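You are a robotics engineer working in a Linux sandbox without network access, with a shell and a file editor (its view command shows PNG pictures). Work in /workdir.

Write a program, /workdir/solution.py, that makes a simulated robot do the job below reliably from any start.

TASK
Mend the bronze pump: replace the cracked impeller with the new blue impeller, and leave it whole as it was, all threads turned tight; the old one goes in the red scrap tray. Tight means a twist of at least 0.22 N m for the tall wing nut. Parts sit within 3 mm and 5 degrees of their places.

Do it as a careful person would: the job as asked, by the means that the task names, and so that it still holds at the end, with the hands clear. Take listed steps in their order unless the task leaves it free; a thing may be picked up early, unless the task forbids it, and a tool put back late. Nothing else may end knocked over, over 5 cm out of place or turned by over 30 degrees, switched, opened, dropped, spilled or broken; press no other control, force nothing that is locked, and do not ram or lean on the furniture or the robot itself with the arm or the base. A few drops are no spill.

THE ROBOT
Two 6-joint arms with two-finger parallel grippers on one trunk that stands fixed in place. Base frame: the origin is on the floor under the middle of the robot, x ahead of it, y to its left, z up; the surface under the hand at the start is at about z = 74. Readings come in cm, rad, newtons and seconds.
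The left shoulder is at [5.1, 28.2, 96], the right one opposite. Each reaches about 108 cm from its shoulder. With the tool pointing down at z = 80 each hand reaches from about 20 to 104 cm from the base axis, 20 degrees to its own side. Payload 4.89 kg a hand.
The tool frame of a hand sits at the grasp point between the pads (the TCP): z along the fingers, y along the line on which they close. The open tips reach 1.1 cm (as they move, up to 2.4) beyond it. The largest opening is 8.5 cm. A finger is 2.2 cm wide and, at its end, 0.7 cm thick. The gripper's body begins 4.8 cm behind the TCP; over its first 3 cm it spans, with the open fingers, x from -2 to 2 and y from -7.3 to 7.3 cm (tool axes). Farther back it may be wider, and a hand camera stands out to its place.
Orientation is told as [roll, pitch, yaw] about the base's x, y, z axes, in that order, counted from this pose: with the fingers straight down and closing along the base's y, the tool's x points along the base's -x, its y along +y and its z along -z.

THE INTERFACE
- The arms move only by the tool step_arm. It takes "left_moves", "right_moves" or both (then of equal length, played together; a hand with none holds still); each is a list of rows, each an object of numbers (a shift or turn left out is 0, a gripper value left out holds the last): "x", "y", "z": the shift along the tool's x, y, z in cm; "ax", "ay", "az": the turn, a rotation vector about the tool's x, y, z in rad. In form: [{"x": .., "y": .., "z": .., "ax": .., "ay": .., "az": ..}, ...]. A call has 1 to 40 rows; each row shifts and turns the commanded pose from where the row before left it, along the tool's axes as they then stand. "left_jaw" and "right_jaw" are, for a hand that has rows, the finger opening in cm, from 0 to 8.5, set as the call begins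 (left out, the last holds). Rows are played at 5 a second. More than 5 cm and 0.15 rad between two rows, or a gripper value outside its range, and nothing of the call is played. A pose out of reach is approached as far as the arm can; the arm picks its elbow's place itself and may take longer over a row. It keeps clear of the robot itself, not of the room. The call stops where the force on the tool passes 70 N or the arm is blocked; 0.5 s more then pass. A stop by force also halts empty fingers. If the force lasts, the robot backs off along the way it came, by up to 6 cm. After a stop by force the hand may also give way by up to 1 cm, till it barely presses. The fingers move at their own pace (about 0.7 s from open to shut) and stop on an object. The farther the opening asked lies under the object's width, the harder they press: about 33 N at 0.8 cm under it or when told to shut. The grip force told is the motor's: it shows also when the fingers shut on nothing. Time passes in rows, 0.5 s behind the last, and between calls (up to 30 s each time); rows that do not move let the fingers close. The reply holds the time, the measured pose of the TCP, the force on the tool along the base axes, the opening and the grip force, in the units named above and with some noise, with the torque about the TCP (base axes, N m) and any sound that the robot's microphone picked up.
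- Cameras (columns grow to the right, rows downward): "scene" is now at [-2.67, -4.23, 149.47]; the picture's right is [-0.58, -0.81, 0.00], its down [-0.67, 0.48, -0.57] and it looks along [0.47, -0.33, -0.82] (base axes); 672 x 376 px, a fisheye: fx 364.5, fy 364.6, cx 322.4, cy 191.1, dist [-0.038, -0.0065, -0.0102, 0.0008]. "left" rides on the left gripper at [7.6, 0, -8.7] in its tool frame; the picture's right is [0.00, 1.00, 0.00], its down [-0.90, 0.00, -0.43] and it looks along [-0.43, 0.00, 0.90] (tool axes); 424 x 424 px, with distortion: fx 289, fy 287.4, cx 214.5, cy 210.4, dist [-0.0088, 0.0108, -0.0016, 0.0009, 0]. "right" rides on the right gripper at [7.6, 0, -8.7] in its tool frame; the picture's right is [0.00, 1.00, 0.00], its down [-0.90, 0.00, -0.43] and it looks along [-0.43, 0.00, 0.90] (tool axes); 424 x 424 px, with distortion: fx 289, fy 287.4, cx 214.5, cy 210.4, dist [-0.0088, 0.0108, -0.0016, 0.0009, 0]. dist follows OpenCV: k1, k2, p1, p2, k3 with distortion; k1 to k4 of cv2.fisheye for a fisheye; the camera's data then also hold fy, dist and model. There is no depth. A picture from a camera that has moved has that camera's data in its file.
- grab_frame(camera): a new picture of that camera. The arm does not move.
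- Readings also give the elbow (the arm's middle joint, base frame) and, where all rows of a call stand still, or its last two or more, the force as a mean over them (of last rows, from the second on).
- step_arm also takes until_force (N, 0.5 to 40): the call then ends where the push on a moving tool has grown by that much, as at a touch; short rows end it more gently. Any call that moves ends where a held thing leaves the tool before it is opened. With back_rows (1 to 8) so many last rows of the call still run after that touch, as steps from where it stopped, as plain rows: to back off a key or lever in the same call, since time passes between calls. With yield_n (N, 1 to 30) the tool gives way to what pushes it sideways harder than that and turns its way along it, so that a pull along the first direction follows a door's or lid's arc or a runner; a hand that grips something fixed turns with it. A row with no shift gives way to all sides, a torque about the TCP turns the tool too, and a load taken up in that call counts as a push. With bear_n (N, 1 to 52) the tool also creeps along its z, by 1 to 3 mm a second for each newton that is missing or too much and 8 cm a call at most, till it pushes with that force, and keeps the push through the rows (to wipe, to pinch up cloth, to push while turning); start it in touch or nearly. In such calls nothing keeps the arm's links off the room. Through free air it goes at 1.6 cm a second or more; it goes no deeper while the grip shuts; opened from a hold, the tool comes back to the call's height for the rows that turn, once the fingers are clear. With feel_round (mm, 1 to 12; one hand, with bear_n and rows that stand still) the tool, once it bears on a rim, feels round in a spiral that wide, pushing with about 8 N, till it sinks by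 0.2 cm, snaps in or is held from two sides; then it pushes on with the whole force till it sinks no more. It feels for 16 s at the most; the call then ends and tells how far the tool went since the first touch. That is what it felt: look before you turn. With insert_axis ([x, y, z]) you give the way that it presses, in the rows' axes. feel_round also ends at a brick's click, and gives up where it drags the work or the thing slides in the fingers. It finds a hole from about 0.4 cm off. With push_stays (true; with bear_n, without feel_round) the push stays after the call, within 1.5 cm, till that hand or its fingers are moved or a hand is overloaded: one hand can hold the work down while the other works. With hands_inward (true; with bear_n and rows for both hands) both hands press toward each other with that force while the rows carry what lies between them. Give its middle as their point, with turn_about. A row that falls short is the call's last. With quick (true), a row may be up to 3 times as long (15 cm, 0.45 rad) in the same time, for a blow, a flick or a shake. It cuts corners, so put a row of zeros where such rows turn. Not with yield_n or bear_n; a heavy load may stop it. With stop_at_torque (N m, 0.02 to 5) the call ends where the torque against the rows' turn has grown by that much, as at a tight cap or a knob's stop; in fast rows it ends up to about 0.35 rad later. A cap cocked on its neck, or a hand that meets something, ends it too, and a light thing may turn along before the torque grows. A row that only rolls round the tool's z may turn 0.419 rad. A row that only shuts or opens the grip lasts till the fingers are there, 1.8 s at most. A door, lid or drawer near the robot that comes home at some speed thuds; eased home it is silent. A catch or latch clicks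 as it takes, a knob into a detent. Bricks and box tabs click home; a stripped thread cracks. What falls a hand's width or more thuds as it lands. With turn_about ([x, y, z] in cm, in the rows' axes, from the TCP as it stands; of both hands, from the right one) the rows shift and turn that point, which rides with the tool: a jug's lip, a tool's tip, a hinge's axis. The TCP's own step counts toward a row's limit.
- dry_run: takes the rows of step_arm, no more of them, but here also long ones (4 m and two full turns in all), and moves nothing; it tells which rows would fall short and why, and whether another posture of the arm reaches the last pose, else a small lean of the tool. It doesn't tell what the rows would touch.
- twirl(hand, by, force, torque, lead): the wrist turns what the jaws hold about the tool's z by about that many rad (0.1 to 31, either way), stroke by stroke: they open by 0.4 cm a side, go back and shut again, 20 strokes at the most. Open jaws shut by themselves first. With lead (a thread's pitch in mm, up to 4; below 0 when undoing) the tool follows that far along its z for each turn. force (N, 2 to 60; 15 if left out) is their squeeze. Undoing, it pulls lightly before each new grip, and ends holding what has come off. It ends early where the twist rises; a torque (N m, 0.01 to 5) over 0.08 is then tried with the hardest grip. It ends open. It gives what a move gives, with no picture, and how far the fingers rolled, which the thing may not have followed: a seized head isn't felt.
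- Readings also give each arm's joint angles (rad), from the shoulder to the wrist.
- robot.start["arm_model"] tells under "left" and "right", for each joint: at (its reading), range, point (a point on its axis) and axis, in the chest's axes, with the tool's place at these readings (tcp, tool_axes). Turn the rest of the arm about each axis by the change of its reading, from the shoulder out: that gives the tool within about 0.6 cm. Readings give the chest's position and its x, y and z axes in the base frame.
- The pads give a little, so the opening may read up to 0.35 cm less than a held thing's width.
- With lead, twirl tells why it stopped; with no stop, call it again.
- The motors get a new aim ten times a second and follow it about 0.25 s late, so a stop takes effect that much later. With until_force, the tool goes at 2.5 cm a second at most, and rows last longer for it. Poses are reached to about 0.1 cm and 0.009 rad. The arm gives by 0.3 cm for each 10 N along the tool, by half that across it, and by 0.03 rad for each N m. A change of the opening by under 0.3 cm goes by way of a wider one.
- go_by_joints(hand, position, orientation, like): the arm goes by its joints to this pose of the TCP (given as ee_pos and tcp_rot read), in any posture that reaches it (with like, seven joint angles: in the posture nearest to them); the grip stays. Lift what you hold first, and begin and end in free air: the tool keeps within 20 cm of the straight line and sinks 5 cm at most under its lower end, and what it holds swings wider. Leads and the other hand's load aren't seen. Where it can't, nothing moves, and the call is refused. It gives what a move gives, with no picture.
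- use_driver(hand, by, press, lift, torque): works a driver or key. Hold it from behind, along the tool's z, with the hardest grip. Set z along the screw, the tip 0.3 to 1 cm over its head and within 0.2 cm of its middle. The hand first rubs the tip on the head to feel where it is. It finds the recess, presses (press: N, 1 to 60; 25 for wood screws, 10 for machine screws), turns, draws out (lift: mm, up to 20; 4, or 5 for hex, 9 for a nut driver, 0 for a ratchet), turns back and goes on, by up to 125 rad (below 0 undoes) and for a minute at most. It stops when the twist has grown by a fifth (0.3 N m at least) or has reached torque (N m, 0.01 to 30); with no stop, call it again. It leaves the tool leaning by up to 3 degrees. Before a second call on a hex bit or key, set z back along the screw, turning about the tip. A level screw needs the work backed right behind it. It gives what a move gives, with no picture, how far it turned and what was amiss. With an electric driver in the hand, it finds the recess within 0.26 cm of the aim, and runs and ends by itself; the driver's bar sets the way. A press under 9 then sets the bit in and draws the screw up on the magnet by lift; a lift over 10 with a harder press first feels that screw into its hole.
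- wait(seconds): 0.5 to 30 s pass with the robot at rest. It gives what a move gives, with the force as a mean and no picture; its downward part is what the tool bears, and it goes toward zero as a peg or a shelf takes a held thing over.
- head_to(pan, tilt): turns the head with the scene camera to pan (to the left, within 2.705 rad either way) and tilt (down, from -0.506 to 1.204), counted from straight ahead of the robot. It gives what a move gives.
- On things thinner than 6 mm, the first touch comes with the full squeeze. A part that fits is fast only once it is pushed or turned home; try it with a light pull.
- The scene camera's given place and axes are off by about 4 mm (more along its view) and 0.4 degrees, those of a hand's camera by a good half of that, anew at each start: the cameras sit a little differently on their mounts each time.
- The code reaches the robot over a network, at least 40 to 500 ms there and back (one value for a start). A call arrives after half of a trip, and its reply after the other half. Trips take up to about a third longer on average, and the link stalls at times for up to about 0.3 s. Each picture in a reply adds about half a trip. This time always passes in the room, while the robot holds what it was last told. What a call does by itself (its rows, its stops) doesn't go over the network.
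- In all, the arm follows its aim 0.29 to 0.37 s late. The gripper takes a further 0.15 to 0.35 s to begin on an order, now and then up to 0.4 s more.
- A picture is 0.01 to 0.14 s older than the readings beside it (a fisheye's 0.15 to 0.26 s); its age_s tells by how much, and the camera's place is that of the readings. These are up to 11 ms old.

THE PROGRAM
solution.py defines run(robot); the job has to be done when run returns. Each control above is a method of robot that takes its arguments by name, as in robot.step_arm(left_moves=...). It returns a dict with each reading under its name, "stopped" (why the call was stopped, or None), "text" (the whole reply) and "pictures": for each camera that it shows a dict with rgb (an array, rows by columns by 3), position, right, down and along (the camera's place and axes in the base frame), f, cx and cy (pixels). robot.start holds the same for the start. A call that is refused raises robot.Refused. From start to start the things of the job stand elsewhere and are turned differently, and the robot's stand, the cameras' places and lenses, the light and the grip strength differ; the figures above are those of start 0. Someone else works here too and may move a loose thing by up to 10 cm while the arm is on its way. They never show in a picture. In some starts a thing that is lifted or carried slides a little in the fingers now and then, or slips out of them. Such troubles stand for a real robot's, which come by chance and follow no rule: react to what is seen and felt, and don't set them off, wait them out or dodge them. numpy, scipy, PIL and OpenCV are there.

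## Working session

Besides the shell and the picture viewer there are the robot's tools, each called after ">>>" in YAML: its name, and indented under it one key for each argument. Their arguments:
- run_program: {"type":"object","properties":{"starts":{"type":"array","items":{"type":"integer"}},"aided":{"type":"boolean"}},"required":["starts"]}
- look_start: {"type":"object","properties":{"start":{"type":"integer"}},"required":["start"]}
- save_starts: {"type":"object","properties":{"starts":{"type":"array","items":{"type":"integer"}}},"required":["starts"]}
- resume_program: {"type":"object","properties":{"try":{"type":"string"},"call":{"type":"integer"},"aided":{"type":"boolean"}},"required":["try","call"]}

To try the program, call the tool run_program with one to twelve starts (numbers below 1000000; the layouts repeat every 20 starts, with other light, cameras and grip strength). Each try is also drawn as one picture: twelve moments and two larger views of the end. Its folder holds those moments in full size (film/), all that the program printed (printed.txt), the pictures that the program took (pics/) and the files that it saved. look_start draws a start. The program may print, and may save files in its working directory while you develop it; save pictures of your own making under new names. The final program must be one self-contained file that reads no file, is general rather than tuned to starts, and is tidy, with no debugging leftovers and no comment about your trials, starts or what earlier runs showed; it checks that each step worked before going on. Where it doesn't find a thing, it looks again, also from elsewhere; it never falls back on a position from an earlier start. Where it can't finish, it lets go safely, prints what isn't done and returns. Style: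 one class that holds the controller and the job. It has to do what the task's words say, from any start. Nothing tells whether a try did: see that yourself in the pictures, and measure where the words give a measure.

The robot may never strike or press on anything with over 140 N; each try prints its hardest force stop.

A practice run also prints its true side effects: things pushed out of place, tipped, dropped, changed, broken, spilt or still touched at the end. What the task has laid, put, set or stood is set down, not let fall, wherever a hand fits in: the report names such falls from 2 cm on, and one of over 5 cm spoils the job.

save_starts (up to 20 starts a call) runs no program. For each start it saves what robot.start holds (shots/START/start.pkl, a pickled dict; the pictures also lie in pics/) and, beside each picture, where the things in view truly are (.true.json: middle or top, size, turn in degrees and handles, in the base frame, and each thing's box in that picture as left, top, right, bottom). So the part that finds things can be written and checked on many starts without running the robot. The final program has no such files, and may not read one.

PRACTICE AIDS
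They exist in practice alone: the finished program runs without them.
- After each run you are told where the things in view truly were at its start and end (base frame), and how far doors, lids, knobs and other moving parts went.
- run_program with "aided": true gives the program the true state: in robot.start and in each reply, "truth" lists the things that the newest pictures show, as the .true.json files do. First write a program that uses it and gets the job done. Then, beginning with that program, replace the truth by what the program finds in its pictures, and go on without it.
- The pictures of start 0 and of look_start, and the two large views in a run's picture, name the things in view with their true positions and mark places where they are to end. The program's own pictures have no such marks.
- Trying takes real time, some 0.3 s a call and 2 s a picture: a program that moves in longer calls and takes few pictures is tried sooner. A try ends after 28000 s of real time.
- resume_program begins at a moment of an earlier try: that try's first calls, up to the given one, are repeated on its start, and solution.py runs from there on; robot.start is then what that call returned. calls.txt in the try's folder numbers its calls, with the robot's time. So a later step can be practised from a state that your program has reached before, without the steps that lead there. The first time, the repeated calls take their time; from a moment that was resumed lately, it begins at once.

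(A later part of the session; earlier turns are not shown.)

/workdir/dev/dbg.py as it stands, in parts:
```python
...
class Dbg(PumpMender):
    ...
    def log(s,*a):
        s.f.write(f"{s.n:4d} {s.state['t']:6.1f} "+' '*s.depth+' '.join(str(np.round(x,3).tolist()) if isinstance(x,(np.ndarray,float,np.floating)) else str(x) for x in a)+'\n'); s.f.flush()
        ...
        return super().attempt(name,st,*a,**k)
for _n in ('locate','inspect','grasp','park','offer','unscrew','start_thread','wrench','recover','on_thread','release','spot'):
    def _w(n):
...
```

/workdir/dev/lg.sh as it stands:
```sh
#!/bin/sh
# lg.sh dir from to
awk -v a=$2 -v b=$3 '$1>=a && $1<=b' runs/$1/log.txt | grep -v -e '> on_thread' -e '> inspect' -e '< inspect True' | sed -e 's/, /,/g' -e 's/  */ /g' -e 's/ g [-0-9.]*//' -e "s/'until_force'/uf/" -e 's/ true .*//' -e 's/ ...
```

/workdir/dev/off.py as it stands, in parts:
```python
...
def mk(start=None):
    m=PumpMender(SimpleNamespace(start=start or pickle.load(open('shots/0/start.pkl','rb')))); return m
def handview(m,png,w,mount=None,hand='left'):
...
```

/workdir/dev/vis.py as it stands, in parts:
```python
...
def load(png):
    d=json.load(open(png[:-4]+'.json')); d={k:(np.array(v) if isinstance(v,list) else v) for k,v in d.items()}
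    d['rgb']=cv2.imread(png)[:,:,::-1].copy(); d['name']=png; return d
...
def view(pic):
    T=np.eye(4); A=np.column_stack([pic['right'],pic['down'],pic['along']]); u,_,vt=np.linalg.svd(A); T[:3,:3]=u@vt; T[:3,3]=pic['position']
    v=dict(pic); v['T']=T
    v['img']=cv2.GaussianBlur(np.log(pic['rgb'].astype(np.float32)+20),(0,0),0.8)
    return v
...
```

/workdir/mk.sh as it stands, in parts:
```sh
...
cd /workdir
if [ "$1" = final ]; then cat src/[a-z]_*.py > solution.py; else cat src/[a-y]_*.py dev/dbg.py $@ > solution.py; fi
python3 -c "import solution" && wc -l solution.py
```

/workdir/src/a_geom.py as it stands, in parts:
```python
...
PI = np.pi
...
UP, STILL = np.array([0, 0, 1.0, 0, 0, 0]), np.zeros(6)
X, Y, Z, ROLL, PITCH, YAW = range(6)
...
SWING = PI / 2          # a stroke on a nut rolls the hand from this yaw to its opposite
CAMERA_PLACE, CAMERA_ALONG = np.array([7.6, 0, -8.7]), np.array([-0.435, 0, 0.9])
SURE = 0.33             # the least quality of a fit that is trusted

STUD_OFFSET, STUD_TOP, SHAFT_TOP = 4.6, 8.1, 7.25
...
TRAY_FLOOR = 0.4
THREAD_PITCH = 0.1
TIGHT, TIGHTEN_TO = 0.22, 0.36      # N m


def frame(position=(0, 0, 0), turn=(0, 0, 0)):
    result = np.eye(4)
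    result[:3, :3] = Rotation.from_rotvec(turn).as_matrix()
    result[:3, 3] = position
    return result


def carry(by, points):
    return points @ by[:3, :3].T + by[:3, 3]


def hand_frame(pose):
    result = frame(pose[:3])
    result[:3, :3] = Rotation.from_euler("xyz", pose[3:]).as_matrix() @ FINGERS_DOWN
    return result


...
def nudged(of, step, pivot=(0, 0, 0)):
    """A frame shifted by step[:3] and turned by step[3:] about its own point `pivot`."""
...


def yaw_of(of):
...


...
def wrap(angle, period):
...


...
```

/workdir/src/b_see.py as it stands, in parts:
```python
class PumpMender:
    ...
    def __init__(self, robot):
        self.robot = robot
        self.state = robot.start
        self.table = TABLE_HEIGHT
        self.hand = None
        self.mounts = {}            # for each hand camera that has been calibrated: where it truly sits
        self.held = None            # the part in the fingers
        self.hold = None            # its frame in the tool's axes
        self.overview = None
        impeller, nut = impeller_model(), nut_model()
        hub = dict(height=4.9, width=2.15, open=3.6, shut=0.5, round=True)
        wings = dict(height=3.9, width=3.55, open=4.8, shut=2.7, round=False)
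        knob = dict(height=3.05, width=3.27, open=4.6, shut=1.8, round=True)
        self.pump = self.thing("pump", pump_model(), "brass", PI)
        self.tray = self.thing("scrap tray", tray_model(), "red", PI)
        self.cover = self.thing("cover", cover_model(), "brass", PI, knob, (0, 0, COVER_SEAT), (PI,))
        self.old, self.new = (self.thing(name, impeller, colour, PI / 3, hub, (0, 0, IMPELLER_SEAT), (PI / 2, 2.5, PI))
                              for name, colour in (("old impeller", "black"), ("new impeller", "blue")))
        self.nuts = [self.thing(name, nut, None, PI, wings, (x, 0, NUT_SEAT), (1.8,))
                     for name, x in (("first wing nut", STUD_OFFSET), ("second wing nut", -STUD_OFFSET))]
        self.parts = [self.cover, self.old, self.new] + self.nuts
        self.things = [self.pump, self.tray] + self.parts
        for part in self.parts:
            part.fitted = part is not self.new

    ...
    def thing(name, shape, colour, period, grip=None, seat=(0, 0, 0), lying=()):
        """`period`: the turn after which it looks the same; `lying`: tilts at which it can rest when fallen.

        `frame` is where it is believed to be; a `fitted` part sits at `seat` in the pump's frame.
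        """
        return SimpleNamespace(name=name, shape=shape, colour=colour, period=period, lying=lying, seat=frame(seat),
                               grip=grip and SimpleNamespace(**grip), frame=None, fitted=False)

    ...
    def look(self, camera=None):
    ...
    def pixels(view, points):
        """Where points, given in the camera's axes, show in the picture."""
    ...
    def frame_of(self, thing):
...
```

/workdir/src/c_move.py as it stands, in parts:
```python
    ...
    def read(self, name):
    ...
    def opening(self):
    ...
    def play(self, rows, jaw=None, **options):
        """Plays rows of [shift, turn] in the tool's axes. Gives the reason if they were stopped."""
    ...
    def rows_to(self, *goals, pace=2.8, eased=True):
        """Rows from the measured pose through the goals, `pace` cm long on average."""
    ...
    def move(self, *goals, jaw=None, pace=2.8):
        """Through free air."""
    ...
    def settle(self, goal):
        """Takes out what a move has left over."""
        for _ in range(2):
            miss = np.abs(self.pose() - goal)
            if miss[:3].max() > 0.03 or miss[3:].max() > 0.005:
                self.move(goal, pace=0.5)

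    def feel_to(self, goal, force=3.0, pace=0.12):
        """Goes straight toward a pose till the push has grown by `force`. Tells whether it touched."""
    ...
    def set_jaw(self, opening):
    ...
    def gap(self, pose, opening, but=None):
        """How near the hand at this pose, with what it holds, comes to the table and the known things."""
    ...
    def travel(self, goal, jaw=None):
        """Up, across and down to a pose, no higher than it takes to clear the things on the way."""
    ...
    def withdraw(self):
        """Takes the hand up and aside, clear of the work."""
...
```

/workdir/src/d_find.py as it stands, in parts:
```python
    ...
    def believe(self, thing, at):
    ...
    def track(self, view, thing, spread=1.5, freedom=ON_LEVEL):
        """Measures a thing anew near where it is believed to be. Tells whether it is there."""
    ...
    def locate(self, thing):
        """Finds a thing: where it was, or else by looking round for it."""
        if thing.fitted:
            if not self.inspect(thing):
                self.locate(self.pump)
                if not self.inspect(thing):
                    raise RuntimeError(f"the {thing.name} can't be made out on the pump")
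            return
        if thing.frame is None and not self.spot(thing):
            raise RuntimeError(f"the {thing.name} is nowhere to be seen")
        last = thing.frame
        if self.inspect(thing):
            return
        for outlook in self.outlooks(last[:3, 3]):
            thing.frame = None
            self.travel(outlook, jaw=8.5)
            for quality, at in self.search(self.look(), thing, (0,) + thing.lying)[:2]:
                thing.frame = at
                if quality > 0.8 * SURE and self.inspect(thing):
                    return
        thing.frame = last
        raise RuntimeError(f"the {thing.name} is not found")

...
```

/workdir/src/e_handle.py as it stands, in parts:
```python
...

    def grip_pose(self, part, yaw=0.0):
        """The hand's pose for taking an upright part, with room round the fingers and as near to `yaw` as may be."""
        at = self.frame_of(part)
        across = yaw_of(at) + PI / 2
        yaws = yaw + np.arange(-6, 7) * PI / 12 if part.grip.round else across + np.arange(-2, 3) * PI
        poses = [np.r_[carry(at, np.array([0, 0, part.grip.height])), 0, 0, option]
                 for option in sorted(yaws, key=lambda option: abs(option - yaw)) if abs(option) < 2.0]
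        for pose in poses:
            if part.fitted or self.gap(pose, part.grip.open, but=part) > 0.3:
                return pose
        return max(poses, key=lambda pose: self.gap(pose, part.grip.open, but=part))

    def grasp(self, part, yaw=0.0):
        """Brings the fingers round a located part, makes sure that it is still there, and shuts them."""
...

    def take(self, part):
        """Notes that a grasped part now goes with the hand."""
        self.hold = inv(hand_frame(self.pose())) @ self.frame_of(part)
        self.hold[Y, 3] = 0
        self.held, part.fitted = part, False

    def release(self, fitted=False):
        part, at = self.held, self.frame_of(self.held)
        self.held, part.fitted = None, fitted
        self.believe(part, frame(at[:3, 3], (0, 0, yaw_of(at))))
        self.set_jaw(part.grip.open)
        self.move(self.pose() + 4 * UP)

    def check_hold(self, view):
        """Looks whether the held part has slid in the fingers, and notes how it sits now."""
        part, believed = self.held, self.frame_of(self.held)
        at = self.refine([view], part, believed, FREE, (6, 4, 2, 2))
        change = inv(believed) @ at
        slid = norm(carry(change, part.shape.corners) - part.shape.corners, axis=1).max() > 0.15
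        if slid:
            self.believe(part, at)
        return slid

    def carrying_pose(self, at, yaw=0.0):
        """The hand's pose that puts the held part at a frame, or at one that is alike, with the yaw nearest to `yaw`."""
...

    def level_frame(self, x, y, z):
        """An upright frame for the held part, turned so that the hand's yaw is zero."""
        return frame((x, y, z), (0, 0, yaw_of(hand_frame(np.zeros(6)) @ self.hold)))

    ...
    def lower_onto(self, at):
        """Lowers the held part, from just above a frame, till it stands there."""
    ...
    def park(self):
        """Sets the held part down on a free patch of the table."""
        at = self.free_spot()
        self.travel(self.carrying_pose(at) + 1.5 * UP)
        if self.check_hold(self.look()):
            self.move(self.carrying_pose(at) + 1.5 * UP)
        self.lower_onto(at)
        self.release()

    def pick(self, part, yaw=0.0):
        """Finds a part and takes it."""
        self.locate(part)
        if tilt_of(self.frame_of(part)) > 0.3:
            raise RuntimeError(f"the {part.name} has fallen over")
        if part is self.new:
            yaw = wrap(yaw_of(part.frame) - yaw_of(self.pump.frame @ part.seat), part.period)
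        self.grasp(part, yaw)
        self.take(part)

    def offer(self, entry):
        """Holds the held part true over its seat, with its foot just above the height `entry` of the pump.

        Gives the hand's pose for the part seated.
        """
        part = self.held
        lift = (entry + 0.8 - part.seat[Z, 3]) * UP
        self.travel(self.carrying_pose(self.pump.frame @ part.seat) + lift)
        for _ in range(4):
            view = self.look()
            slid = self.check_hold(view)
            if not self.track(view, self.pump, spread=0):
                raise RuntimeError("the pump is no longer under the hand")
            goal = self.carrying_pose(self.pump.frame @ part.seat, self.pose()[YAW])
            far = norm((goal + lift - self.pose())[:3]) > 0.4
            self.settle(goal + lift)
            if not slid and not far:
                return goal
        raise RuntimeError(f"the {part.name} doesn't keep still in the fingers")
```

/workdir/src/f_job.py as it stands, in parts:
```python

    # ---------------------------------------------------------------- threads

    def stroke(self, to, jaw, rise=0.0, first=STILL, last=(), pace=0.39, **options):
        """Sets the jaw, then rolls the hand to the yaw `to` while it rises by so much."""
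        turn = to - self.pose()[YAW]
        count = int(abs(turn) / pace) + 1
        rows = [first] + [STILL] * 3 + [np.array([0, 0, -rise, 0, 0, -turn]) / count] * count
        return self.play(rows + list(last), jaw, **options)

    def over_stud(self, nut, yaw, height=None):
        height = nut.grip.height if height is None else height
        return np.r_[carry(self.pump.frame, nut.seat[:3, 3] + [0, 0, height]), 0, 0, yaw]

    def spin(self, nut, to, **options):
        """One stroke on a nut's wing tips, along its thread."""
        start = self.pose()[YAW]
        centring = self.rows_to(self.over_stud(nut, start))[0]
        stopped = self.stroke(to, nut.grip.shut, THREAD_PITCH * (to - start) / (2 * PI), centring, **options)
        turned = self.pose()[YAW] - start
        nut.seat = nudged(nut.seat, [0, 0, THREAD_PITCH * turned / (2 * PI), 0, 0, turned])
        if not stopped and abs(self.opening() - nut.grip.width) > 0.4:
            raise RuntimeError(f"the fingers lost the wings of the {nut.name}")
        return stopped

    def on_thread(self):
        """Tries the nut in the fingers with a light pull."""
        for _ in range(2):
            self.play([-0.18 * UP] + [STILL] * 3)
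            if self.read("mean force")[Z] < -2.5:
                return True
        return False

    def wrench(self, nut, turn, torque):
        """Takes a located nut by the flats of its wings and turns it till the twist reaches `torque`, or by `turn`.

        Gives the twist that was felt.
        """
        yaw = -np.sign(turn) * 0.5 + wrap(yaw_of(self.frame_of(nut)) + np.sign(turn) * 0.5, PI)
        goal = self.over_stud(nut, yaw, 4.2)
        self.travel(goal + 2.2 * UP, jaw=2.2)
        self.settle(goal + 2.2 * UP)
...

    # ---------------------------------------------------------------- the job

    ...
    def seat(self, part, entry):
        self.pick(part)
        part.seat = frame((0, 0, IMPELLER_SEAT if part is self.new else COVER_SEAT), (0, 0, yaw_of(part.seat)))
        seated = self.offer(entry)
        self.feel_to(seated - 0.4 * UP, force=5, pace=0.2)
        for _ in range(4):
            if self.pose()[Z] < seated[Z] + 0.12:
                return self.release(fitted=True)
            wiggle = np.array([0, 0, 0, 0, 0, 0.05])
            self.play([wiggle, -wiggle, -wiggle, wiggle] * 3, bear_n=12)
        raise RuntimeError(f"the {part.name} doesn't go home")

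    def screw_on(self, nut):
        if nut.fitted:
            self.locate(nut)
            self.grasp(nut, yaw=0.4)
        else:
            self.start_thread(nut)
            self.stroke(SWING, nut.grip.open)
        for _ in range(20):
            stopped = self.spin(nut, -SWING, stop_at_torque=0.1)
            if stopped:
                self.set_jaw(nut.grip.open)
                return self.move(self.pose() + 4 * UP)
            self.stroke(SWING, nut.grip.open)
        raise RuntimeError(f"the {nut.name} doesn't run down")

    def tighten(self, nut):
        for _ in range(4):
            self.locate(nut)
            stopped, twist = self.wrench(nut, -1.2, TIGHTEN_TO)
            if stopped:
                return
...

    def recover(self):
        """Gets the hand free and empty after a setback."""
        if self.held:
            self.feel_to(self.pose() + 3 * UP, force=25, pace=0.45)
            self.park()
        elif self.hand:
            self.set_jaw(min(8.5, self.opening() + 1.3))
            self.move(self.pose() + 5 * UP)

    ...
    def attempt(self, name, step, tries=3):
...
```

```bash
cd /workdir && python3 - <<'E'
import re
def sub(f,a,b,cnt=1):
    s=open(f).read(); assert a in s,(f,a); open(f,'w').write(s.replace(a,b) if cnt==0 else s.replace(a,b,cnt))
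g='src/a_geom.py'
sub(g,"SURE = 0.33             # the least quality of a fit that is trusted\n","")
sub(g,"THREAD_PITCH = 0.1\nTIGHT, TIGHTEN_TO = 0.22, 0.36      # N m\n",
'''THREAD_PITCH, THREAD_TOP = 0.1, 7.7
TIGHT, SNUG, TIGHTEN_TO = 0.22, 0.17, 0.34      # N m

# Ways to take a part: the TCP's height over its foot, its width there, the jaw's two settings,
# and the hand's yaw against the part's (None where any will do).
HUB = SimpleNamespace(height=4.9, width=2.15, open=3.6, shut=0.5, yaw=None)
KNOB = SimpleNamespace(height=3.05, width=3.27, open=4.6, shut=1.8, yaw=None)
WING_TIPS = SimpleNamespace(height=3.9, width=3.55, open=4.8, shut=2.7, yaw=PI / 2)
WING_FLATS = SimpleNamespace(height=4.2, width=0.4, open=4.8, shut=0.0, yaw=0.0)
''')
b='src/b_see.py'
sub(b,'''        hub = dict(height=4.9, width=2.15, open=3.6, shut=0.5, round=True)
        wings = dict(height=3.9, width=3.55, open=4.8, shut=2.7, round=False)
        knob = dict(height=3.05, width=3.27, open=4.6, shut=1.8, round=True)
''','')
sub(b,'PI, knob,','PI, KNOB,'); sub(b,'PI / 3, hub,','PI / 3, HUB,'); sub(b,'PI, wings,','PI, WING_TIPS,')
sub(b,"grip=grip and SimpleNamespace(**grip), frame=None, fitted=False)","grip=grip, sure=0.33 if colour else 0.2, frame=None, fitted=False)")
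sub(b,"""        `frame` is where it is believed to be; a `fitted` part sits at `seat` in the pump's frame.
""","""        `frame` is where it is believed to be; a `fitted` part sits at `seat` in the pump's frame.
        `sure` is the least quality of a fit that is trusted; bare steel shows its edges poorly.
""")
c='src/c_move.py'
sub(c,'''        for _ in range(2):
            miss = np.abs(self.pose() - goal)
            if miss[:3].max() > 0.03 or miss[3:].max() > 0.005:
                self.move(goal, pace=0.5)
''','''        miss = np.abs(self.pose() - goal)
        if miss[:3].max() > 0.12 or miss[3:].max() > 0.02:
            self.move(goal, pace=0.5)
''')
d='src/d_find.py'
sub(d,'> SURE','> thing.sure'); sub(d,'0.8 * SURE','0.8 * thing.sure')
e='src/e_handle.py'
s=open(e).read()
i=s.index('    def grip_pose'); j=s.index('    def take(')
s=s[:i]+'''    def grip_pose(self, part, grip, yaw=0.0):
        """The hand's pose for taking an upright part, with room round the fingers and as near to `yaw` as may be."""
        at = self.frame_of(part)
        yaws = yaw + np.arange(-6, 7) * PI / 12 if grip.yaw is None else yaw_of(at) + grip.yaw + np.arange(-2, 3) * PI
        poses = [np.r_[carry(at, np.array([0, 0, grip.height])), 0, 0, option]
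                 for option in sorted(yaws, key=lambda option: abs(option - yaw)) if abs(option) < 2.0]
        for pose in poses:
            if part.fitted or self.gap(pose, grip.open, but=part) > 0.3:
                return pose
        return max(poses, key=lambda pose: self.gap(pose, grip.open, but=part))

    def reach_round(self, part, yaw=0.0):
        """Brings the open fingers round a located part and makes sure that it is still there."""
        goal = self.grip_pose(part, part.grip, yaw)
        self.travel(goal + 3 * UP, jaw=part.grip.open)
        if self.feel_to(goal, force=4, pace=0.4):
            raise RuntimeError(f"the fingers met something on their way to the {part.name}")
        if not self.track(self.look(), part, spread=0):
            raise RuntimeError(f"the {part.name} is no longer between the fingers")
        self.settle(self.grip_pose(part, part.grip, goal[YAW]))

'''+s[j:]
s=s.replace('''        self.grasp(part, yaw)
        self.take(part)
''','''        self.reach_round(part, yaw)
        self.set_jaw(part.grip.shut)
        if abs(self.opening() - part.grip.width) > 0.35:
            raise RuntimeError(f"the fingers missed the {part.name}")
        self.take(part)
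''')
s=s.replace('''    def release(self, fitted=False):
        part, at = self.held, self.frame_of(self.held)
        self.held, part.fitted = None, fitted
        self.believe(part, frame(at[:3, 3], (0, 0, yaw_of(at))))
''','''    def release(self, height, fitted=False):
        """Lets go of a part that stands at this height."""
        part, at = self.held, self.frame_of(self.held)
        self.held, part.fitted = None, fitted
        self.believe(part, frame((*at[:2, 3], height), (0, 0, yaw_of(at))))
''')
s=s.replace('''        change = inv(believed) @ at
        slid = norm(carry(change, part.shape.corners) - part.shape.corners, axis=1).max() > 0.15
''','''        before, now = (self.pixels(view, carry(inv(view.frame) @ each, part.shape.corners)) for each in (believed, at))
        slid = norm(now - before, axis=1).max() > 3.5
''')
s=s.replace('''        self.lower_onto(at)
        self.release()
''','''        self.lower_onto(at)
        self.release(self.table)
''')
s=s.replace('def offer(self, entry):','def offer(self, entry, yaw=0.0):').replace("self.travel(self.carrying_pose(self.pump.frame @ part.seat) + lift)","self.travel(self.carrying_pose(self.pump.frame @ part.seat, yaw) + lift)")
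open(e,'w').write(s)
f='src/f_job.py'
s=open(f).read()
j=s.index('    # ---------------------------------------------------------------- the job')
s='''
    # ---------------------------------------------------------------- threads

    def stroke(self, goal, jaw, pace=0.39, **options):
        """Sets the jaw, then rolls the hand to a pose on the same upright axis."""
        change = goal - self.pose()
        count = int(abs(change[YAW]) / pace) + 1
        centring = self.rows_to(goal * [1, 1, 0, 1, 1, 0] + self.pose() * [0, 0, 1, 0, 0, 1], pace=1.0)
        roll = np.array([0, 0, -change[Z], 0, 0, -change[YAW]]) / count
        return self.play(centring + [STILL] * 3 + [roll] * count, jaw, **options)

    def over_stud(self, nut, height, yaw):
        return np.r_[carry(self.pump.frame, nut.seat[:3, 3] + [0, 0, height]), 0, 0, yaw]

    def spin(self, nut, grip, way, **options):
        """One stroke on a nut: the open hand swings back, takes it and turns it up (1) or down (-1) its thread."""
        start = wrap(yaw_of(self.frame_of(nut)) + grip.yaw + 0.4 * way, PI) - 0.4 * way
        self.stroke(self.over_stud(nut, grip.height, start), grip.open)
        start, lead = self.pose()[YAW], THREAD_PITCH / (2 * PI)
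        goal = self.over_stud(nut, grip.height + lead * (way * SWING - start), way * SWING)
        stopped = self.stroke(goal, grip.shut, **options)
        turned = self.pose()[YAW] - start
        nut.seat = nudged(nut.seat, [0, 0, lead * turned, 0, 0, turned])
        if abs(self.opening() - grip.width) > 0.3:
            raise RuntimeError(f"the fingers lost the wings of the {nut.name}")
        return stopped

    def on_thread(self):
        """Tries the nut in the fingers with a light pull."""
        for _ in range(2):
            self.play([-0.18 * UP] + [STILL] * 3)
            if self.read("mean force")[Z] < -2.5:
                return True
        return False

    def leave_nut(self):
        self.set_jaw(WING_TIPS.open)
        self.move(self.pose() + 4 * UP)

    def unscrew(self, nut):
        """Ends with the nut in the fingers, clear of its stud."""
        self.locate(nut)
        self.reach_round(nut)
        for _ in range(20):
            near_top = nut.seat[Z, 3] > THREAD_TOP - 2 * THREAD_PITCH
            if self.spin(nut, WING_TIPS if near_top else WING_FLATS, 1):
                raise RuntimeError(f"the {nut.name} doesn't turn")
            if near_top and not self.on_thread():
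                self.take(nut)
                self.hold[:3, 3] = 0, 0, nut.grip.height
                clear = self.over_stud(nut, nut.grip.height + STUD_TOP + 0.6 - nut.seat[Z, 3], SWING)
                if not self.feel_to(clear, force=5, pace=0.3):
                    return
                self.held, nut.fitted = None, True
        raise RuntimeError(f"the {nut.name} doesn't come off")

    def start_thread(self, nut):
        """Sets a nut on its stud and turns it till the thread holds it."""
        self.pick(nut)
        for _ in range(3):
            nut.seat = frame((*nut.seat[:2, 3], THREAD_TOP))
            nut.seat[:3, :3] = (inv(self.pump.frame) @ self.level_frame(0, 0, 0, SWING))[:3, :3]
            entered = self.offer(STUD_TOP, SWING)
            if not self.feel_to(entered - 0.5 * UP):
                raise RuntimeError(f"the {nut.name} missed its stud")
            self.stroke(self.pose() * [1, 1, 1, 1, 1, 0] + [0, 0, -0.05, 0, 0, -SWING], None, pace=0.25, bear_n=4)
            seat = inv(self.pump.frame) @ self.frame_of(nut)
            if self.on_thread():
                self.held, nut.fitted = None, True
                nut.seat = frame((*nut.seat[:2, 3], THREAD_TOP - THREAD_PITCH / 2), (0, 0, yaw_of(seat)))
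                return
        raise RuntimeError(f"the {nut.name} doesn't take the thread")

'''+s[j:]
i=s.index('    def screw_on'); j=s.index('    def recover')
s=s[:i]+'''    def screw_on(self, nut):
        if nut.fitted:
            self.locate(nut)
            self.reach_round(nut)
        else:
            self.start_thread(nut)
        for _ in range(20):
            if self.spin(nut, WING_FLATS, -1, stop_at_torque=SNUG):
                return self.leave_nut()
        raise RuntimeError(f"the {nut.name} doesn't run down")

    def tighten(self, nut):
        self.locate(nut)
        self.reach_round(nut)
        for _ in range(6):
            if self.spin(nut, WING_FLATS, -1, pace=0.05, stop_at_torque=TIGHTEN_TO):
                return self.leave_nut()
        raise RuntimeError(f"the {nut.name} doesn't get tight")

'''+s[j:]
s=s.replace("        self.lower_onto(at)\n        self.release()","        self.lower_onto(at)\n        self.release(at[Z, 3])")
s=s.replace("return self.release(fitted=True)","return self.release(self.table + part.seat[Z, 3], fitted=True)")
open(f,'w').write(s)
sub(e,'''    def level_frame(self, x, y, z):
        """An upright frame for the held part, turned so that the hand's yaw is zero."""
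        return frame((x, y, z), (0, 0, yaw_of(hand_frame(np.zeros(6)) @ self.hold)))''','''    def level_frame(self, x, y, z, yaw=0.0):
        """An upright frame for the held part, turned so that the hand has this yaw."""
        return frame((x, y, z), (0, 0, yaw + yaw_of(hand_frame(np.zeros(6)) @ self.hold)))''')
sub('dev/dbg.py',"'grasp',","'reach_round',"); sub('dev/dbg.py',"'wrench',","")
E
cat > dev/res.py <<'E'
# res.py run call > dev/_res.py : belief state as a literal, for resume_program
import sys,pickle,base64
snap=pickle.load(open(f'runs/{sys.argv[1]}/snap.pkl','rb'))[int(sys.argv[2])]
st=pickle.load(open('shots/0/start.pkl','rb'))
import numpy as np
L=lambda a: None if a is None else np.asarray(a).tolist()
print('SNAP=',repr(dict(table=float(snap['table']),hand=snap['hand'],mounts={k:L(v) for k,v in snap['mounts'].items()},things=[(L(f),L(s),fi) for f,s,fi in snap['things']])))
print('''
def restore(robot):
    d=Dbg(robot); d.table=SNAP['table']; d.hand=SNAP['hand']; d.mounts={k:np.array(v) for k,v in SNAP['mounts'].items()}
    for t,(f,s,fi) in zip(d.things,SNAP['things']): t.frame,t.seat,t.fitted=(None if f is None else np.array(f)),np.array(s),fi
    if 'arm_model' not in robot.start: d.base=lambda h: np.array([6.0,42.0 if h=='left' else -42.0])
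    d.n=%d; d.overview=d.look('scene')
    return d
def run(robot):
    d=restore(robot)
    try: job(d)
    except Exception: d.log(traceback.format_exc()); print(traceback.format_exc()[-600:])
    print('t',d.state['t'],'calls',d.n)
'''%int(sys.argv[2]))
E
python3 dev/res.py 013_start0 221 > dev/_res.py
cat > dev/x1.py <<'E'
def job(d):
    for nut in d.nuts:
        d.attempt('screw',partial(d.screw_on,nut))
    for nut in d.nuts:
        d.attempt('tighten',partial(d.tighten,nut))
    nut=d.nuts[1]
    d.locate(nut); d.reach_round(nut)
    for tq in (0.34,0.45,0.55,0.7,0.85):
        d.log('torque',tq)
        for k in range(2):
            if d.spin(nut,WING_FLATS,-1,pace=0.05,stop_at_torque=tq): break
        d.log(d.state['text'][-500:].replace('\n',' | '))
        for k in range(2):
            d.play([STILL]*2)
    d.leave_nut(); d.locate(nut); d.withdraw()
E
./mk.sh dev/_res.py dev/x1.py
```

```text
1105 solution.py
```

>>> resume_program:
  try: "013_start0"
  call: 221
  aided: true

```text
start 0: the program ran to its end; ended at 992 s after 133 calls; force stops 0; side effects: none; picture: runs/014_start0/film.png
truly, at the start (base frame, cm): blue impeller middle [57.2, -11.4, 75.8], turned 144.0 degrees; brass cover middle [61.7, 4.0, 81.5], turned -90.0 degrees; tall wing nut middle [61.7, 8.6, 82.5], turned -90.0 degrees; tall wing nut middle [61.7, -0.6, 82.5], turned -90.0 degrees; red scrap tray top [62.7, -23.5, 74.4], turned -90.0 degrees; blue towel middle [62.7, -42.8, 75.5], its own corners [[64.5, -36.0, 74.2], [67.7, -43.8, 74.1], [61.1, -51.6, 74.1], [50.4, -45.2, 74.1]], 27% lying open; leaflet middle [83.6, 9.0, 87.3], turned -92.0 degrees; bronze pump body middle [61.7, 4.0, 78.0], turned -90.0 degrees; red scrap tray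 middle [62.7, -23.5, 75.6], turned -90.0 degrees; red wiper middle [69.0, -65.8, 75.5], its own corners [[63.2, -56.5, 74.1], [63.8, -65.7, 74.1], [75.8, -70.0, 74.1], [70.8, -59.1, 74.3]], 27% lying open
truly, at the end (base frame, cm): brass cover middle [61.6, 4.0, 81.5], turned -95.0 degrees; tall wing nut middle [62.0, 8.6, 82.5], turned 128.0 degrees; tall wing nut middle [61.2, -0.6, 83.1], turned -6.0 degrees; cracked impeller middle [62.5, -23.4, 76.2], turned -85.0 degrees; red scrap tray top [62.7, -23.5, 74.4], turned -90.0 degrees; bronze pump body middle [61.6, 4.0, 78.0], turned -95.0 degrees; leaflet middle [83.6, 9.0, 87.3], turned -92.0 degrees; red scrap tray middle [62.7, -23.5, 75.6], turned -90.0 degrees
While trying to screw: the second wing nut slipped out of the fingers
While trying to screw: the second wing nut is no longer between the fingers
While trying to screw: the second wing nut is no longer between the fingers
While trying to tighten: the fingers lost the wings of the first wing nut
While trying to tighten: the fingers lost the wings of the first wing nut
While trying to tighten: the fingers lost the wings of the first wing nut
While trying to tighten: the hand didn't get to [60.8 -0.4 92.2  0.   0.   0. ]: it fell short
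While trying to tighten: the second wing nut is no longer between the fingers
While trying to tighten: the second wing nut is no longer between the fingers
Traceback (most recent call last):
  File "solution.py", line 1087, in run
    try: job(d)
         ~~~^^^
  File "solution.py", line 1097, in job
    d.locate(nut); d.reach_round(nut)
                   ~~~~~~~~~~~~~^^^^^
  File "solution.py", line 1066, in f
    try: r=getattr(PumpMender,n)(s,*a,**k)
           ~~~~~~~~~~~~~~~~~~~~~^^^^^^^^^^
  File "solution.py", line 735, in reach_round
    raise RuntimeError(f"the {part.name} is no longer between the fingers")
RuntimeError: the second wing nut is no longer between the fingers

t 991.4 calls 354
```

```bash
cd /workdir && dev/lg.sh 014_start0 221 300 215 | sed 's/stopped in row/SR/; s/(right hand): //'
```

```text
 222 566.7 ===== screw
 222 566.7 > start_thread first wing nut
 222 566.7 > locate first wing nut
 223 570.5 play 8 4.8 [61.36,17.05,82.65,0.0,0.002,-0.002] F [0.0,-0.1,-0.7] Mz 0.02 w 4.77 
 224 570.5 q first wing nut 0.36 [61.524,17.127,73.804] pic 224 err [0.12,0.03,-0.15] yaw -0.3 tilt 0.0/0
 224 570.5 > reach_round first wing nut 
 225 573.2 play 3 4.8 [61.59,17.12,80.76,0.0,0.001,-0.019] F [0.8,0.6,0.5] Mz -0.02 w 4.77 
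 226 576.1 play 9 {uf: 4} [61.55,17.16,77.69,0.0,0.001,-0.019] F [-0.7,-0.4,-0.2] Mz 0.02 w 4.77 
 227 576.1 q first wing nut 0.49 [61.58,17.119,73.804] pic 227 err [0.18,0.02,-0.15] yaw -0.2 tilt 0.0/0
 228 580.1 play 4 2.7 [61.55,17.17,77.71,-0.005,-0.005,-0.019] F [0.1,1.0,-0.9] Mz -0.01 w 3.58 
 228 580.1 > offer 
 229 585.9 play 23 [61.74,8.61,86.78,-0.005,-0.012,1.564] F [-0.2,-0.2,0.0] Mz 0.0 w 3.58 
 230 585.9 q first wing nut 0.46 [61.76,8.668,82.874] pic 230 err [-0.04,0.16,-0.08] yaw -0.5 tilt 0.4/1
 230 585.9 q first wing nut 0.57 [61.746,8.897,82.724] pic 230 err [-0.08,0.36,-0.23] yaw -0.6 tilt 1.9/1
 230 585.9 hold shift [-0.227,0.017,0.153] deg [0.976,-1.233,0.079]
 230 585.9 q pump 0.79 [61.631,4.161,74.017] pic 230 err [-0.07,0.06,0.07] yaw -0.5 tilt 0.0/0
 231 590.1 play 15 {uf: 3.0} [61.75,8.7,85.82,0.0,-0.005,1.562] F [-0.1,1.3,0.0] Mz -0.02 w 3.58 SR 11 the force on the tool changed by as much as was asked; the commanded pose now lies on 
 232 594.7 play 17 {'bear_n': 4} [61.71,8.54,85.5,0.004,-0.002,-1.562] F [-0.7,-3.9,2.8] Mz 0.04 w 3.58 
 233 596.6 play 4 [61.71,8.55,85.5,0.002,-0.005,-1.564] F [-2.3,-4.9,1.6] Mz 0.05 w 3.58 
 234 598.5 play 4 [61.71,8.55,85.5,0.002,-0.007,-1.564] F [-1.8,-5.4,-3.3] Mz 0.0 w 3.58 
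 234 598.5 < on_thread False
 234 598.5 > offer 
 235 607.2 play 37 [61.74,8.76,87.06,-0.007,-0.016,1.568] F [0.4,-1.5,-0.2] Mz 0.05 w 3.58 
 236 607.2 q first wing nut 0.43 [61.768,8.834,83.155] pic 236 err [-0.04,0.12,0.2] yaw -0.2 tilt 0.6/3
 236 607.2 q first wing nut 0.58 [61.743,9.104,82.785] pic 236 err [-0.07,0.33,-0.17] yaw -0.4 tilt 3.1/3
 236 607.2 hold shift [-0.264,0.028,0.373] deg [0.404,-2.418,0.119]
 236 607.2 q pump 0.78 [61.633,4.305,74.017] pic 236 err [-0.07,0.1,0.07] yaw -0.3 tilt 0.0/0
 237 609.7 play 2 [61.59,8.8,87.25,-0.002,0.038,1.576] F [-0.4,-0.5,-0.2] Mz -0.02 w 3.58 
 238 609.7 q first wing nut 0.55 [61.57,8.913,82.963] pic 238 err [-0.04,0.31,-0.19] yaw 0.1 tilt 0.2/0
 238 609.7 q first wing nut 0.61 [61.568,8.952,82.937] pic 238 err [-0.03,0.31,-0.21] yaw 0.3 tilt 1.5/0
 238 609.7 hold shift [-0.04,0.002,0.025] deg [-0.304,-1.547,-0.197]
 238 609.7 q pump 0.79 [61.619,4.291,74.017] pic 238 err [-0.08,0.09,0.07] yaw -0.3 tilt 0.0/0
 239 612.4 play 2 [61.78,8.67,87.13,0.005,0.033,1.576] F [-0.3,-0.2,0.1] Mz 0.0 w 3.58 
 240 615.7 play 15 {uf: 3.0} [61.82,8.78,86.16,0.003,0.04,1.576] F [1.0,0.1,0.8] Mz 0.0 w 3.58 SR 12 the force on the tool changed by as much as was asked; the commanded pose now lies on th
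 241 620.2 play 17 {'bear_n': 4} [61.71,8.82,85.76,-0.018,-0.038,-1.573] F [-2.8,0.1,5.0] Mz 0.01 w 3.58 
 242 622.2 play 4 [61.7,8.81,85.76,-0.014,-0.037,-1.576] F [-1.5,1.9,0.9] Mz 0.08 w 3.58 
 243 624.2 play 4 [61.7,8.81,85.76,-0.012,-0.037,-1.569] F [-4.0,4.0,-4.4] Mz -0.05 w 3.58 
 243 624.2 < on_thread True
 244 627.5 play 9 4.8 [61.78,8.81,86.0,-0.003,-0.01,-0.009] F [0.2,0.4,0.3] Mz 0.0 w 4.88 
 245 630.6 play 9 0.0 {'stop_at_torque': 0.17} [61.69,8.84,85.96,0.0,-0.004,-1.571] F [-0.3,-1.3,2.3] Mz 0.04 w 0.4 
 246 634.5 play 13 4.8 [61.67,8.92,85.8,0.002,-0.005,1.576] F [0.2,-0.7,-0.6] Mz 0.0 w 4.83 
 247 638.2 play 13 0.0 {'stop_at_torque': 0.17} [61.67,8.91,85.71,-0.004,0.0,-1.574] F [2.1,3.0,-0.4] Mz 0.03 w 0.41 
 248 642.4 play 13 4.8 [61.64,8.79,85.9,-0.004,0.0,1.569] F [-0.1,0.0,-0.1] Mz -0.01 w 4.8 
 249 646.1 play 13 0.0 {'stop_at_torque': 0.17} [61.69,8.83,85.84,-0.005,0.0,-1.573] F [-0.7,-1.6,3.2] Mz 0.03 w 0.42 
 250 649.9 play 13 4.8 [61.65,8.87,85.59,-0.003,0.002,1.562] F [-0.1,-0.4,0.4] Mz -0.01 w 4.76 
 251 653.6 play 13 0.0 {'stop_at_torque': 0.17} [61.68,8.84,85.54,-0.003,0.0,-1.564] F [-0.4,0.5,0.0] Mz 0.04 w 0.4 
 252 657.4 play 13 4.8 [61.67,8.89,85.88,0.0,-0.002,1.574] F [0.2,0.2,0.9] Mz -0.03 w 4.75 
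 253 661.2 play 13 0.0 {'stop_at_torque': 0.17} [61.67,8.79,85.8,0.004,-0.002,-1.569] F [0.2,-1.2,4.8] Mz 0.02 w 0.39 
 254 665.4 play 13 4.8 [61.62,8.9,85.43,-0.002,-0.002,1.58] F [0.2,-0.7,-0.1] Mz 0.02 w 4.8 
 255 669.2 play 13 0.0 {'stop_at_torque': 0.17} [61.69,8.79,85.4,-0.007,0.0,-1.569] F [-1.3,-2.4,-2.8] Mz 0.04 w 0.4 
 256 673.4 play 13 4.8 [61.67,8.97,85.75,-0.003,0.0,1.569] F [0.7,-1.0,0.5] Mz -0.01 w 4.81 
 257 677.1 play 13 0.0 {'stop_at_torque': 0.17} [61.66,8.85,85.69,0.0,0.0,-1.571] F [0.4,1.0,2.9] Mz 0.02 w 0.4 
 258 681.4 play 13 4.8 [61.73,8.83,85.45,-0.003,-0.002,1.573] F [0.0,0.3,0.5] Mz -0.02 w 4.74 
 259 685.2 play 13 0.0 {'stop_at_torque': 0.17} [61.69,8.78,85.4,-0.004,-0.003,-1.574] F [0.5,-5.4,0.5] Mz 0.03 w 0.4 
 260 689.4 play 13 4.8 [61.63,8.97,85.49,0.0,-0.004,1.571] F [-0.5,-0.1,1.2] Mz 0.0 w 4.86 
 261 693.0 play 13 0.0 {'stop_at_torque': 0.17} [61.65,8.87,85.45,-0.002,-0.002,-1.056] F [-0.5,-0.3,0.2] Mz -0.01 w 0.4 SR 13 the torque grew by the amount asked; the commanded pose is now
 262 695.8 play 4 4.8 [61.65,8.87,85.45,-0.002,-0.002,-1.049] F [0.1,0.9,0.4] Mz -0.02 w 4.75 
 263 697.6 play 3 [61.65,8.87,89.46,-0.002,-0.002,-1.049] F [0.3,0.3,-0.4] Mz 0.03 w 4.75 
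 263 697.6 ===== screw
 263 697.6 > start_thread second wing nut
 263 697.6 > locate second wing nut
 264 702.0 play 16 4.8 [50.5,-0.86,82.83,-0.004,0.0,0.005] F [-0.8,1.0,0.0] Mz 0.01 w 4.75 
 265 702.0 q second wing nut 0.32 [50.46,-0.763,73.842] pic 265 err [0.06,0.04,-0.11] yaw -0.0 tilt 0.0/0
 265 702.0 > reach_round second wing nut 
 266 704.8 play 3 4.8 [50.45,-0.7,80.7,0.003,-0.005,-0.023] F [0.3,-0.1,0.0] Mz 0.0 w 4.75 
 267 707.8 play 9 {uf: 4} [50.42,-0.76,77.74,0.002,0.009,-0.023] F [0.4,-0.3,0.8] Mz -0.02 w 4.75 
 268 707.8 q second wing nut 0.44 [50.573,-0.757,73.842] pic 268 err [0.17,0.04,-0.11] yaw 0.2 tilt 0.0/0
 269 710.1 play 2 [50.58,-0.77,77.73,-0.003,0.0,-0.014] F [0.3,0.4,-0.3] Mz 0.03 w 4.75 
 270 712.7 play 4 2.7 [50.58,-0.78,77.76,-0.004,0.001,-0.005] F [0.1,0.1,-0.1] Mz 0.03 w 3.55 
 270 712.7 > offer 
 271 718.5 play 23 [61.54,-0.37,86.83,-0.007,0.0,1.566] F [0.1,0.6,0.0] Mz 0.01 w 3.55 
 272 718.5 q second wing nut 0.34 [61.567,-0.373,82.912] pic 272 err [0.06,0.13,-0.14] yaw 0.2 tilt 0.2/1
 272 718.5 q second wing nut 0.55 [61.471,-0.464,83.223] pic 272 err [-0.0,0.06,0.17] yaw 1.3 tilt 1.4/1
 272 718.5 hold shift [0.092,0.094,-0.311] deg [-1.314,0.892,-1.106]
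 272 718.5 q pump 0.79 [61.657,4.422,74.017] pic 272 err [-0.04,0.22,0.07] yaw 0.4 tilt 0.0/0
 273 721.1 play 2 [61.76,-0.18,86.54,-0.03,-0.016,1.566] F [-0.6,-0.7,-0.6] Mz -0.02 w 3.55 
 274 721.1 q second wing nut 0.49 [61.774,-0.217,82.931] pic 274 err [-0.03,0.08,0.18] yaw 1.3 tilt 0.2/1
 274 721.1 q second wing nut 0.53 [61.765,-0.245,82.886] pic 274 err [-0.03,0.07,0.14] yaw 0.8 tilt 0.6/1
 274 721.1 hold shift [0.029,0.01,0.044] deg [-0.191,0.653,0.446]
 274 721.1 q pump 0.72 [61.651,4.386,74.017] pic 274 err [-0.05,0.19,0.07] yaw 0.3 tilt 0.0/0
 275 725.0 play 16 {uf: 3.0} [61.66,-0.18,85.73,-0.03,-0.016,1.566] F [-0.3,-0.9,-0.6] Mz 0.0 w 3.55 SR 10 the force on the tool changed by as much as was asked; the commanded pose now lies
 276 729.6 play 17 {'bear_n': 4} [61.67,-0.5,85.42,0.019,0.007,-1.573] F [-2.8,-11.9,4.3] Mz 0.04 w 3.55 
 277 731.6 play 4 [61.66,-0.5,85.42,0.021,0.007,-1.576] F [-1.1,-9.9,-0.1] Mz 0.02 w 3.55 
 278 733.6 play 4 [61.66,-0.49,85.42,0.021,0.006,-1.576] F [-0.7,-8.6,-1.8] Mz 0.04 w 3.55 
 278 733.6 < on_thread False
 278 733.6 > offer 
 279 742.4 play 38 [61.74,0.07,86.27,-0.028,-0.028,1.569] F [-1.2,-3.2,-17.0] Mz -0.03 w 3.55 
 280 742.4 q second wing nut 0.3 [61.747,0.076,82.661] pic 280 err [-0.05,0.16,0.51] yaw 1.5 tilt 0.8/2
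 280 742.4 q second wing nut 0.46 [61.692,0.646,81.313] pic 280 err [-0.05,0.97,-0.86] yaw 9.0 tilt 9.2/2
 280 742.4 hold shift [-0.532,0.094,1.361] deg [-3.011,9.328,-7.985]
 280 742.4 q pump 0.49 [61.763,4.463,74.017] pic 280 err [-0.04,0.16,-0.33] yaw -1.9 tilt 0.0/2
 281 745.5 play 6 [61.63,-0.83,88.2,-0.065,-0.133,1.473] F [0.3,1.3,-0.5] Mz 0.0 w 2.74 SR 5 the held thing left the tool; the commanded pose is now the measured one
 281 745.5 !!!!! the second wing nut slipped out of the fingers
 281 745.5 > recover
 282 747.8 play 4 4.04 [61.63,-0.8,88.16,-0.063,-0.131,1.473] F [0.3,-0.1,-0.3] Mz 0.02 w 4.03 
 283 749.5 play 3 [61.65,-0.71,93.09,-0.063,-0.131,1.473] F [1.2,-1.0,-0.6] Mz -0.01 w 4.03 
 283 749.5 > start_thread second wing nut
 283 749.5 > locate second wing nut
 284 754.9 play 21 4.8 [61.6,0.28,92.32,0.0,0.002,0.005] F [-0.6,0.2,-0.1] Mz 0.0 w 4.83 
 285 754.9 q second wing nut 0.39 [61.02,-0.462,83.332] pic 285 err [-0.67,0.11,1.68] yaw 0.6 tilt 2.9/0
 286 757.6 play 2 4.8 [60.82,-0.39,92.14,0.0,0.0,-0.003] F [-0.2,0.6,0.3] Mz 0.04 w 4.83 
 287 757.6 q second wing nut 0.37 [60.982,-0.498,83.332] pic 287 err [-0.7,0.07,1.68] yaw 1.1 tilt 2.9/0
 287 757.6 > reach_round second wing nut 
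 288 764.0 play 20 4.8 [61.05,-0.33,90.21,0.003,0.0,1.557] F [0.2,-0.5,-0.6] Mz -0.02 w 4.83 
 289 766.9 play 9 {uf: 4} [61.05,-0.34,87.39,0.003,0.0,1.557] F [-0.1,0.4,-1.1] Mz -0.01 w 4.83 
 290 766.9 q second wing nut 0.0 [60.998,-0.456,83.332] pic 290 err [-0.69,0.12,1.68] yaw 0.7 tilt 2.9/0
 290 766.9 !!!!! the second wing nut is no longer between the fingers
 290 766.9 > recover
 291 769.9 play 4 6.13 [61.04,-0.33,87.4,-0.004,0.005,1.557] F [1.3,-0.2,-0.5] Mz -0.01 w 6.12 
 292 771.6 play 3 [61.05,-0.33,92.29,-0.005,0.005,1.557] F [0.1,-0.1,0.9] Mz 0.04 w 6.15 
 292 771.6 > start_thread second wing nut
 292 771.6 > locate second wing nut
 293 776.6 play 19 4.8 [60.77,-0.42,92.3,-0.002,0.002,0.0] F [0.2,-0.3,-0.5] Mz 0.01 w 4.85 
 294 776.6 q second wing nut 0.4 [60.983,-0.503,83.332] pic 294 err [-0.7,0.07,1.68] yaw 1.1 tilt 2.9/0
 294 776.6 > reach_round second wing nut 
 295 782.9 play 20 4.8 [60.97,-0.3,90.22,0.001,-0.007,1.548] F [-0.1,0.5,-0.7] Mz -0.01 w 4.85 
 296 785.9 play 9 {uf: 4} [61.08,-0.3,87.33,-0.005,-0.002,1.557] F [-0.2,0.7,0.1] Mz -0.01 w 4.85 
 297 785.9 q second wing nut 0.02 [61.014,-0.475,83.332] pic 297 err [-0.67,0.1,1.68] yaw 1.0 tilt 2.9/0
 297 785.9 !!!!! the second wing nut is no longer between the fingers
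 297 785.9 ===== tighten
 297 785.9 > locate first wing nut
 298 792.1 play 21 4.8 [61.67,9.01,90.08,-0.004,0.002,-0.002] F [0.5,0.1,-0.2] Mz -0.01 w 4.85 
 299 792.1 q pump 0.79 [61.66,4.184,74.017] pic 299 err [-0.04,0.08,0.07] yaw 0.1 tilt 0.0/0
 299 792.1 q first wing nut 0.53 [61.699,8.782,81.25] pic 299 err [-0.0,0.08,-0.0] yaw -0.1 tilt 0.0/0
 299 792.1 > reach_round first wing nut
 300 796.1 play 8 4.8 [61.67,8.78,88.16,-0.004,0.002,0.524] F [-0.4,0.1,0.2] Mz 0.03 w 4.85 
```

```bash
cd /workdir && dev/lg.sh 014_start0 301 335 200 | sed 's/stopped in row/SR/; s/(right hand): //' | grep -v -e '> locate' -e '> reach' -e 'q pump'
```

```text
 301 799.0 play 9 {uf: 4} [61.69,8.79,85.18,0.005,0.005,0.522] F [0.0,0.7,0.4] Mz -0.01 w 4.85 
 302 799.0 q first wing nut 0.62 [61.738,8.831,81.25] pic 302 err [0.04,0.13,-0.0] yaw -0.4 tilt 0.0/0
 303 802.7 play 9 4.8 [61.75,8.87,85.38,0.004,0.0,-1.054] F [0.6,0.2,-1.3] Mz -0.01 w 4.85 
 304 806.8 play 15 0.0 {'stop_at_torque': 0.34} [61.7,8.7,85.35,-0.006,0.0,-1.571] F [-2.2,-3.9,0.3] Mz 0.03 w 0.38 
 305 810.7 play 13 4.8 [61.76,8.88,85.55,-0.005,-0.003,1.573] F [-0.1,-0.2,0.0] Mz 0.0 w 4.8 
 307 826.5 play 67 0.0 {'stop_at_torque': 0.34} [61.7,8.55,85.61,0.0,-0.009,-1.572] F [-1.7,-9.9,3.0] Mz 0.05 w 0.41 
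 308 830.2 play 13 4.8 [61.76,9.12,85.37,0.0,-0.01,1.567] F [1.1,0.0,-0.9] Mz 0.01 w 4.88 
 310 845.9 play 67 0.0 {'stop_at_torque': 0.34} [61.71,8.61,85.36,0.002,-0.007,-1.565] F [-1.2,-7.0,0.4] Mz 0.02 w 0.39 
 311 849.6 play 13 4.8 [61.75,9.07,85.3,0.003,-0.005,1.576] F [-0.6,-0.9,-1.0] Mz 0.01 w 4.76 
 313 865.4 play 67 0.0 {'stop_at_torque': 0.34} [61.71,8.67,85.29,0.0,-0.003,-1.571] F [-4.6,-4.4,0.3] Mz 0.05 w 0.39 
 314 869.1 play 13 4.8 [61.8,9.0,85.37,-0.002,-0.002,1.569] F [-0.2,-0.4,-0.2] Mz -0.02 w 4.74 
 316 883.0 play 67 0.0 {'stop_at_torque': 0.34} [61.78,8.72,85.36,-0.002,-0.001,-0.627] F [-0.2,-0.6,0.1] Mz 0.76 w 1.43 SR 10 the torque grew by the amount asked; the comman
 316 883.0 !!!!! the fingers lost the wings of the first wing nut
 316 883.0 > recover
 317 885.5 play 4 2.73 [61.78,8.71,85.36,-0.002,-0.002,-0.651] F [0.7,-0.2,0.1] Mz 0.0 w 2.81 
 318 887.4 play 3 [61.78,8.71,90.37,0.0,-0.002,-0.651] F [0.4,0.1,0.1] Mz 0.03 w 2.81 
 319 890.5 play 10 4.8 [61.52,8.91,89.92,0.0,-0.002,0.004] F [0.4,-0.7,0.3] Mz 0.03 w 4.8 
 320 890.5 q first wing nut 0.63 [61.716,8.816,81.057] pic 320 err [0.02,0.12,0.01] yaw -0.0 tilt 0.0/0
 321 896.6 play 18 4.8 [61.65,8.73,88.05,0.002,-0.004,1.358] F [-0.1,0.5,0.0] Mz 0.0 w 4.8 
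 322 899.5 play 9 {uf: 4} [61.77,8.9,84.94,0.004,0.005,1.358] F [-0.7,0.1,-0.3] Mz 0.02 w 4.8 
 323 899.5 q first wing nut 0.64 [61.703,8.911,81.057] pic 323 err [0.0,0.21,0.01] yaw 0.5 tilt 0.0/0
 324 903.0 play 8 4.8 [61.68,8.83,85.22,-0.004,-0.003,-0.199] F [-0.1,0.1,-0.3] Mz -0.01 w 4.8 
 325 911.0 play 32 0.0 {'stop_at_torque': 0.34} [61.73,8.8,85.17,0.0,-0.003,-1.513] F [1.2,-4.3,0.0] Mz 1.77 w 2.38 
 325 911.0 !!!!! the fingers lost the wings of the first wing nut
 325 911.0 > recover
 326 913.5 play 4 3.68 [61.78,8.9,85.17,0.0,0.006,-1.569] F [0.0,0.1,-0.4] Mz 0.01 w 3.67 
 327 915.3 play 3 [61.63,8.88,90.17,0.0,0.006,-1.569] F [-0.2,-0.3,-0.7] Mz 0.03 w 3.67 
 328 920.3 play 19 4.8 [61.62,8.92,89.97,-0.002,0.0,0.0] F [0.4,0.3,-0.2] Mz 0.03 w 4.77 
 329 920.3 q first wing nut 0.52 [61.787,8.83,81.036] pic 329 err [-0.01,0.03,-0.01] yaw 0.4 tilt 0.0/0
 330 925.0 play 11 4.8 [61.74,8.8,87.94,0.0,0.0,0.774] F [0.0,-0.7,0.4] Mz -0.02 w 4.77 
 331 927.9 play 9 {uf: 4} [61.8,8.91,84.92,0.0,0.0,0.774] F [0.7,0.6,0.2] Mz 0.03 w 4.77 
 332 927.9 q first wing nut 0.62 [61.786,8.923,81.036] pic 332 err [-0.01,0.12,-0.01] yaw 0.1 tilt 0.0/0
 333 931.7 play 9 4.8 [61.82,8.92,85.23,-0.002,-0.002,-0.799] F [-0.3,-0.2,-0.3] Mz 0.01 w 4.77 
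 334 936.8 play 20 0.0 {'stop_at_torque': 0.34} [61.72,8.81,85.17,0.0,-0.003,-1.513] F [-0.9,-4.2,-0.6] Mz 1.66 w 2.26 
 334 936.8 !!!!! the fingers lost the wings of the first wing nut
 334 936.8 ===== tighten
 335 942.2 play 21 4.8 [60.3,-0.3,92.25,0.008,0.0,-0.059] F [0.3,0.3,0.3] Mz -0.01 w 4.82 
 335 942.2 !!!!! the hand didn't get to [60.8 -0.4 92.2 0. 0. 0. ]: it fell short
 335 942.2 > recover
```

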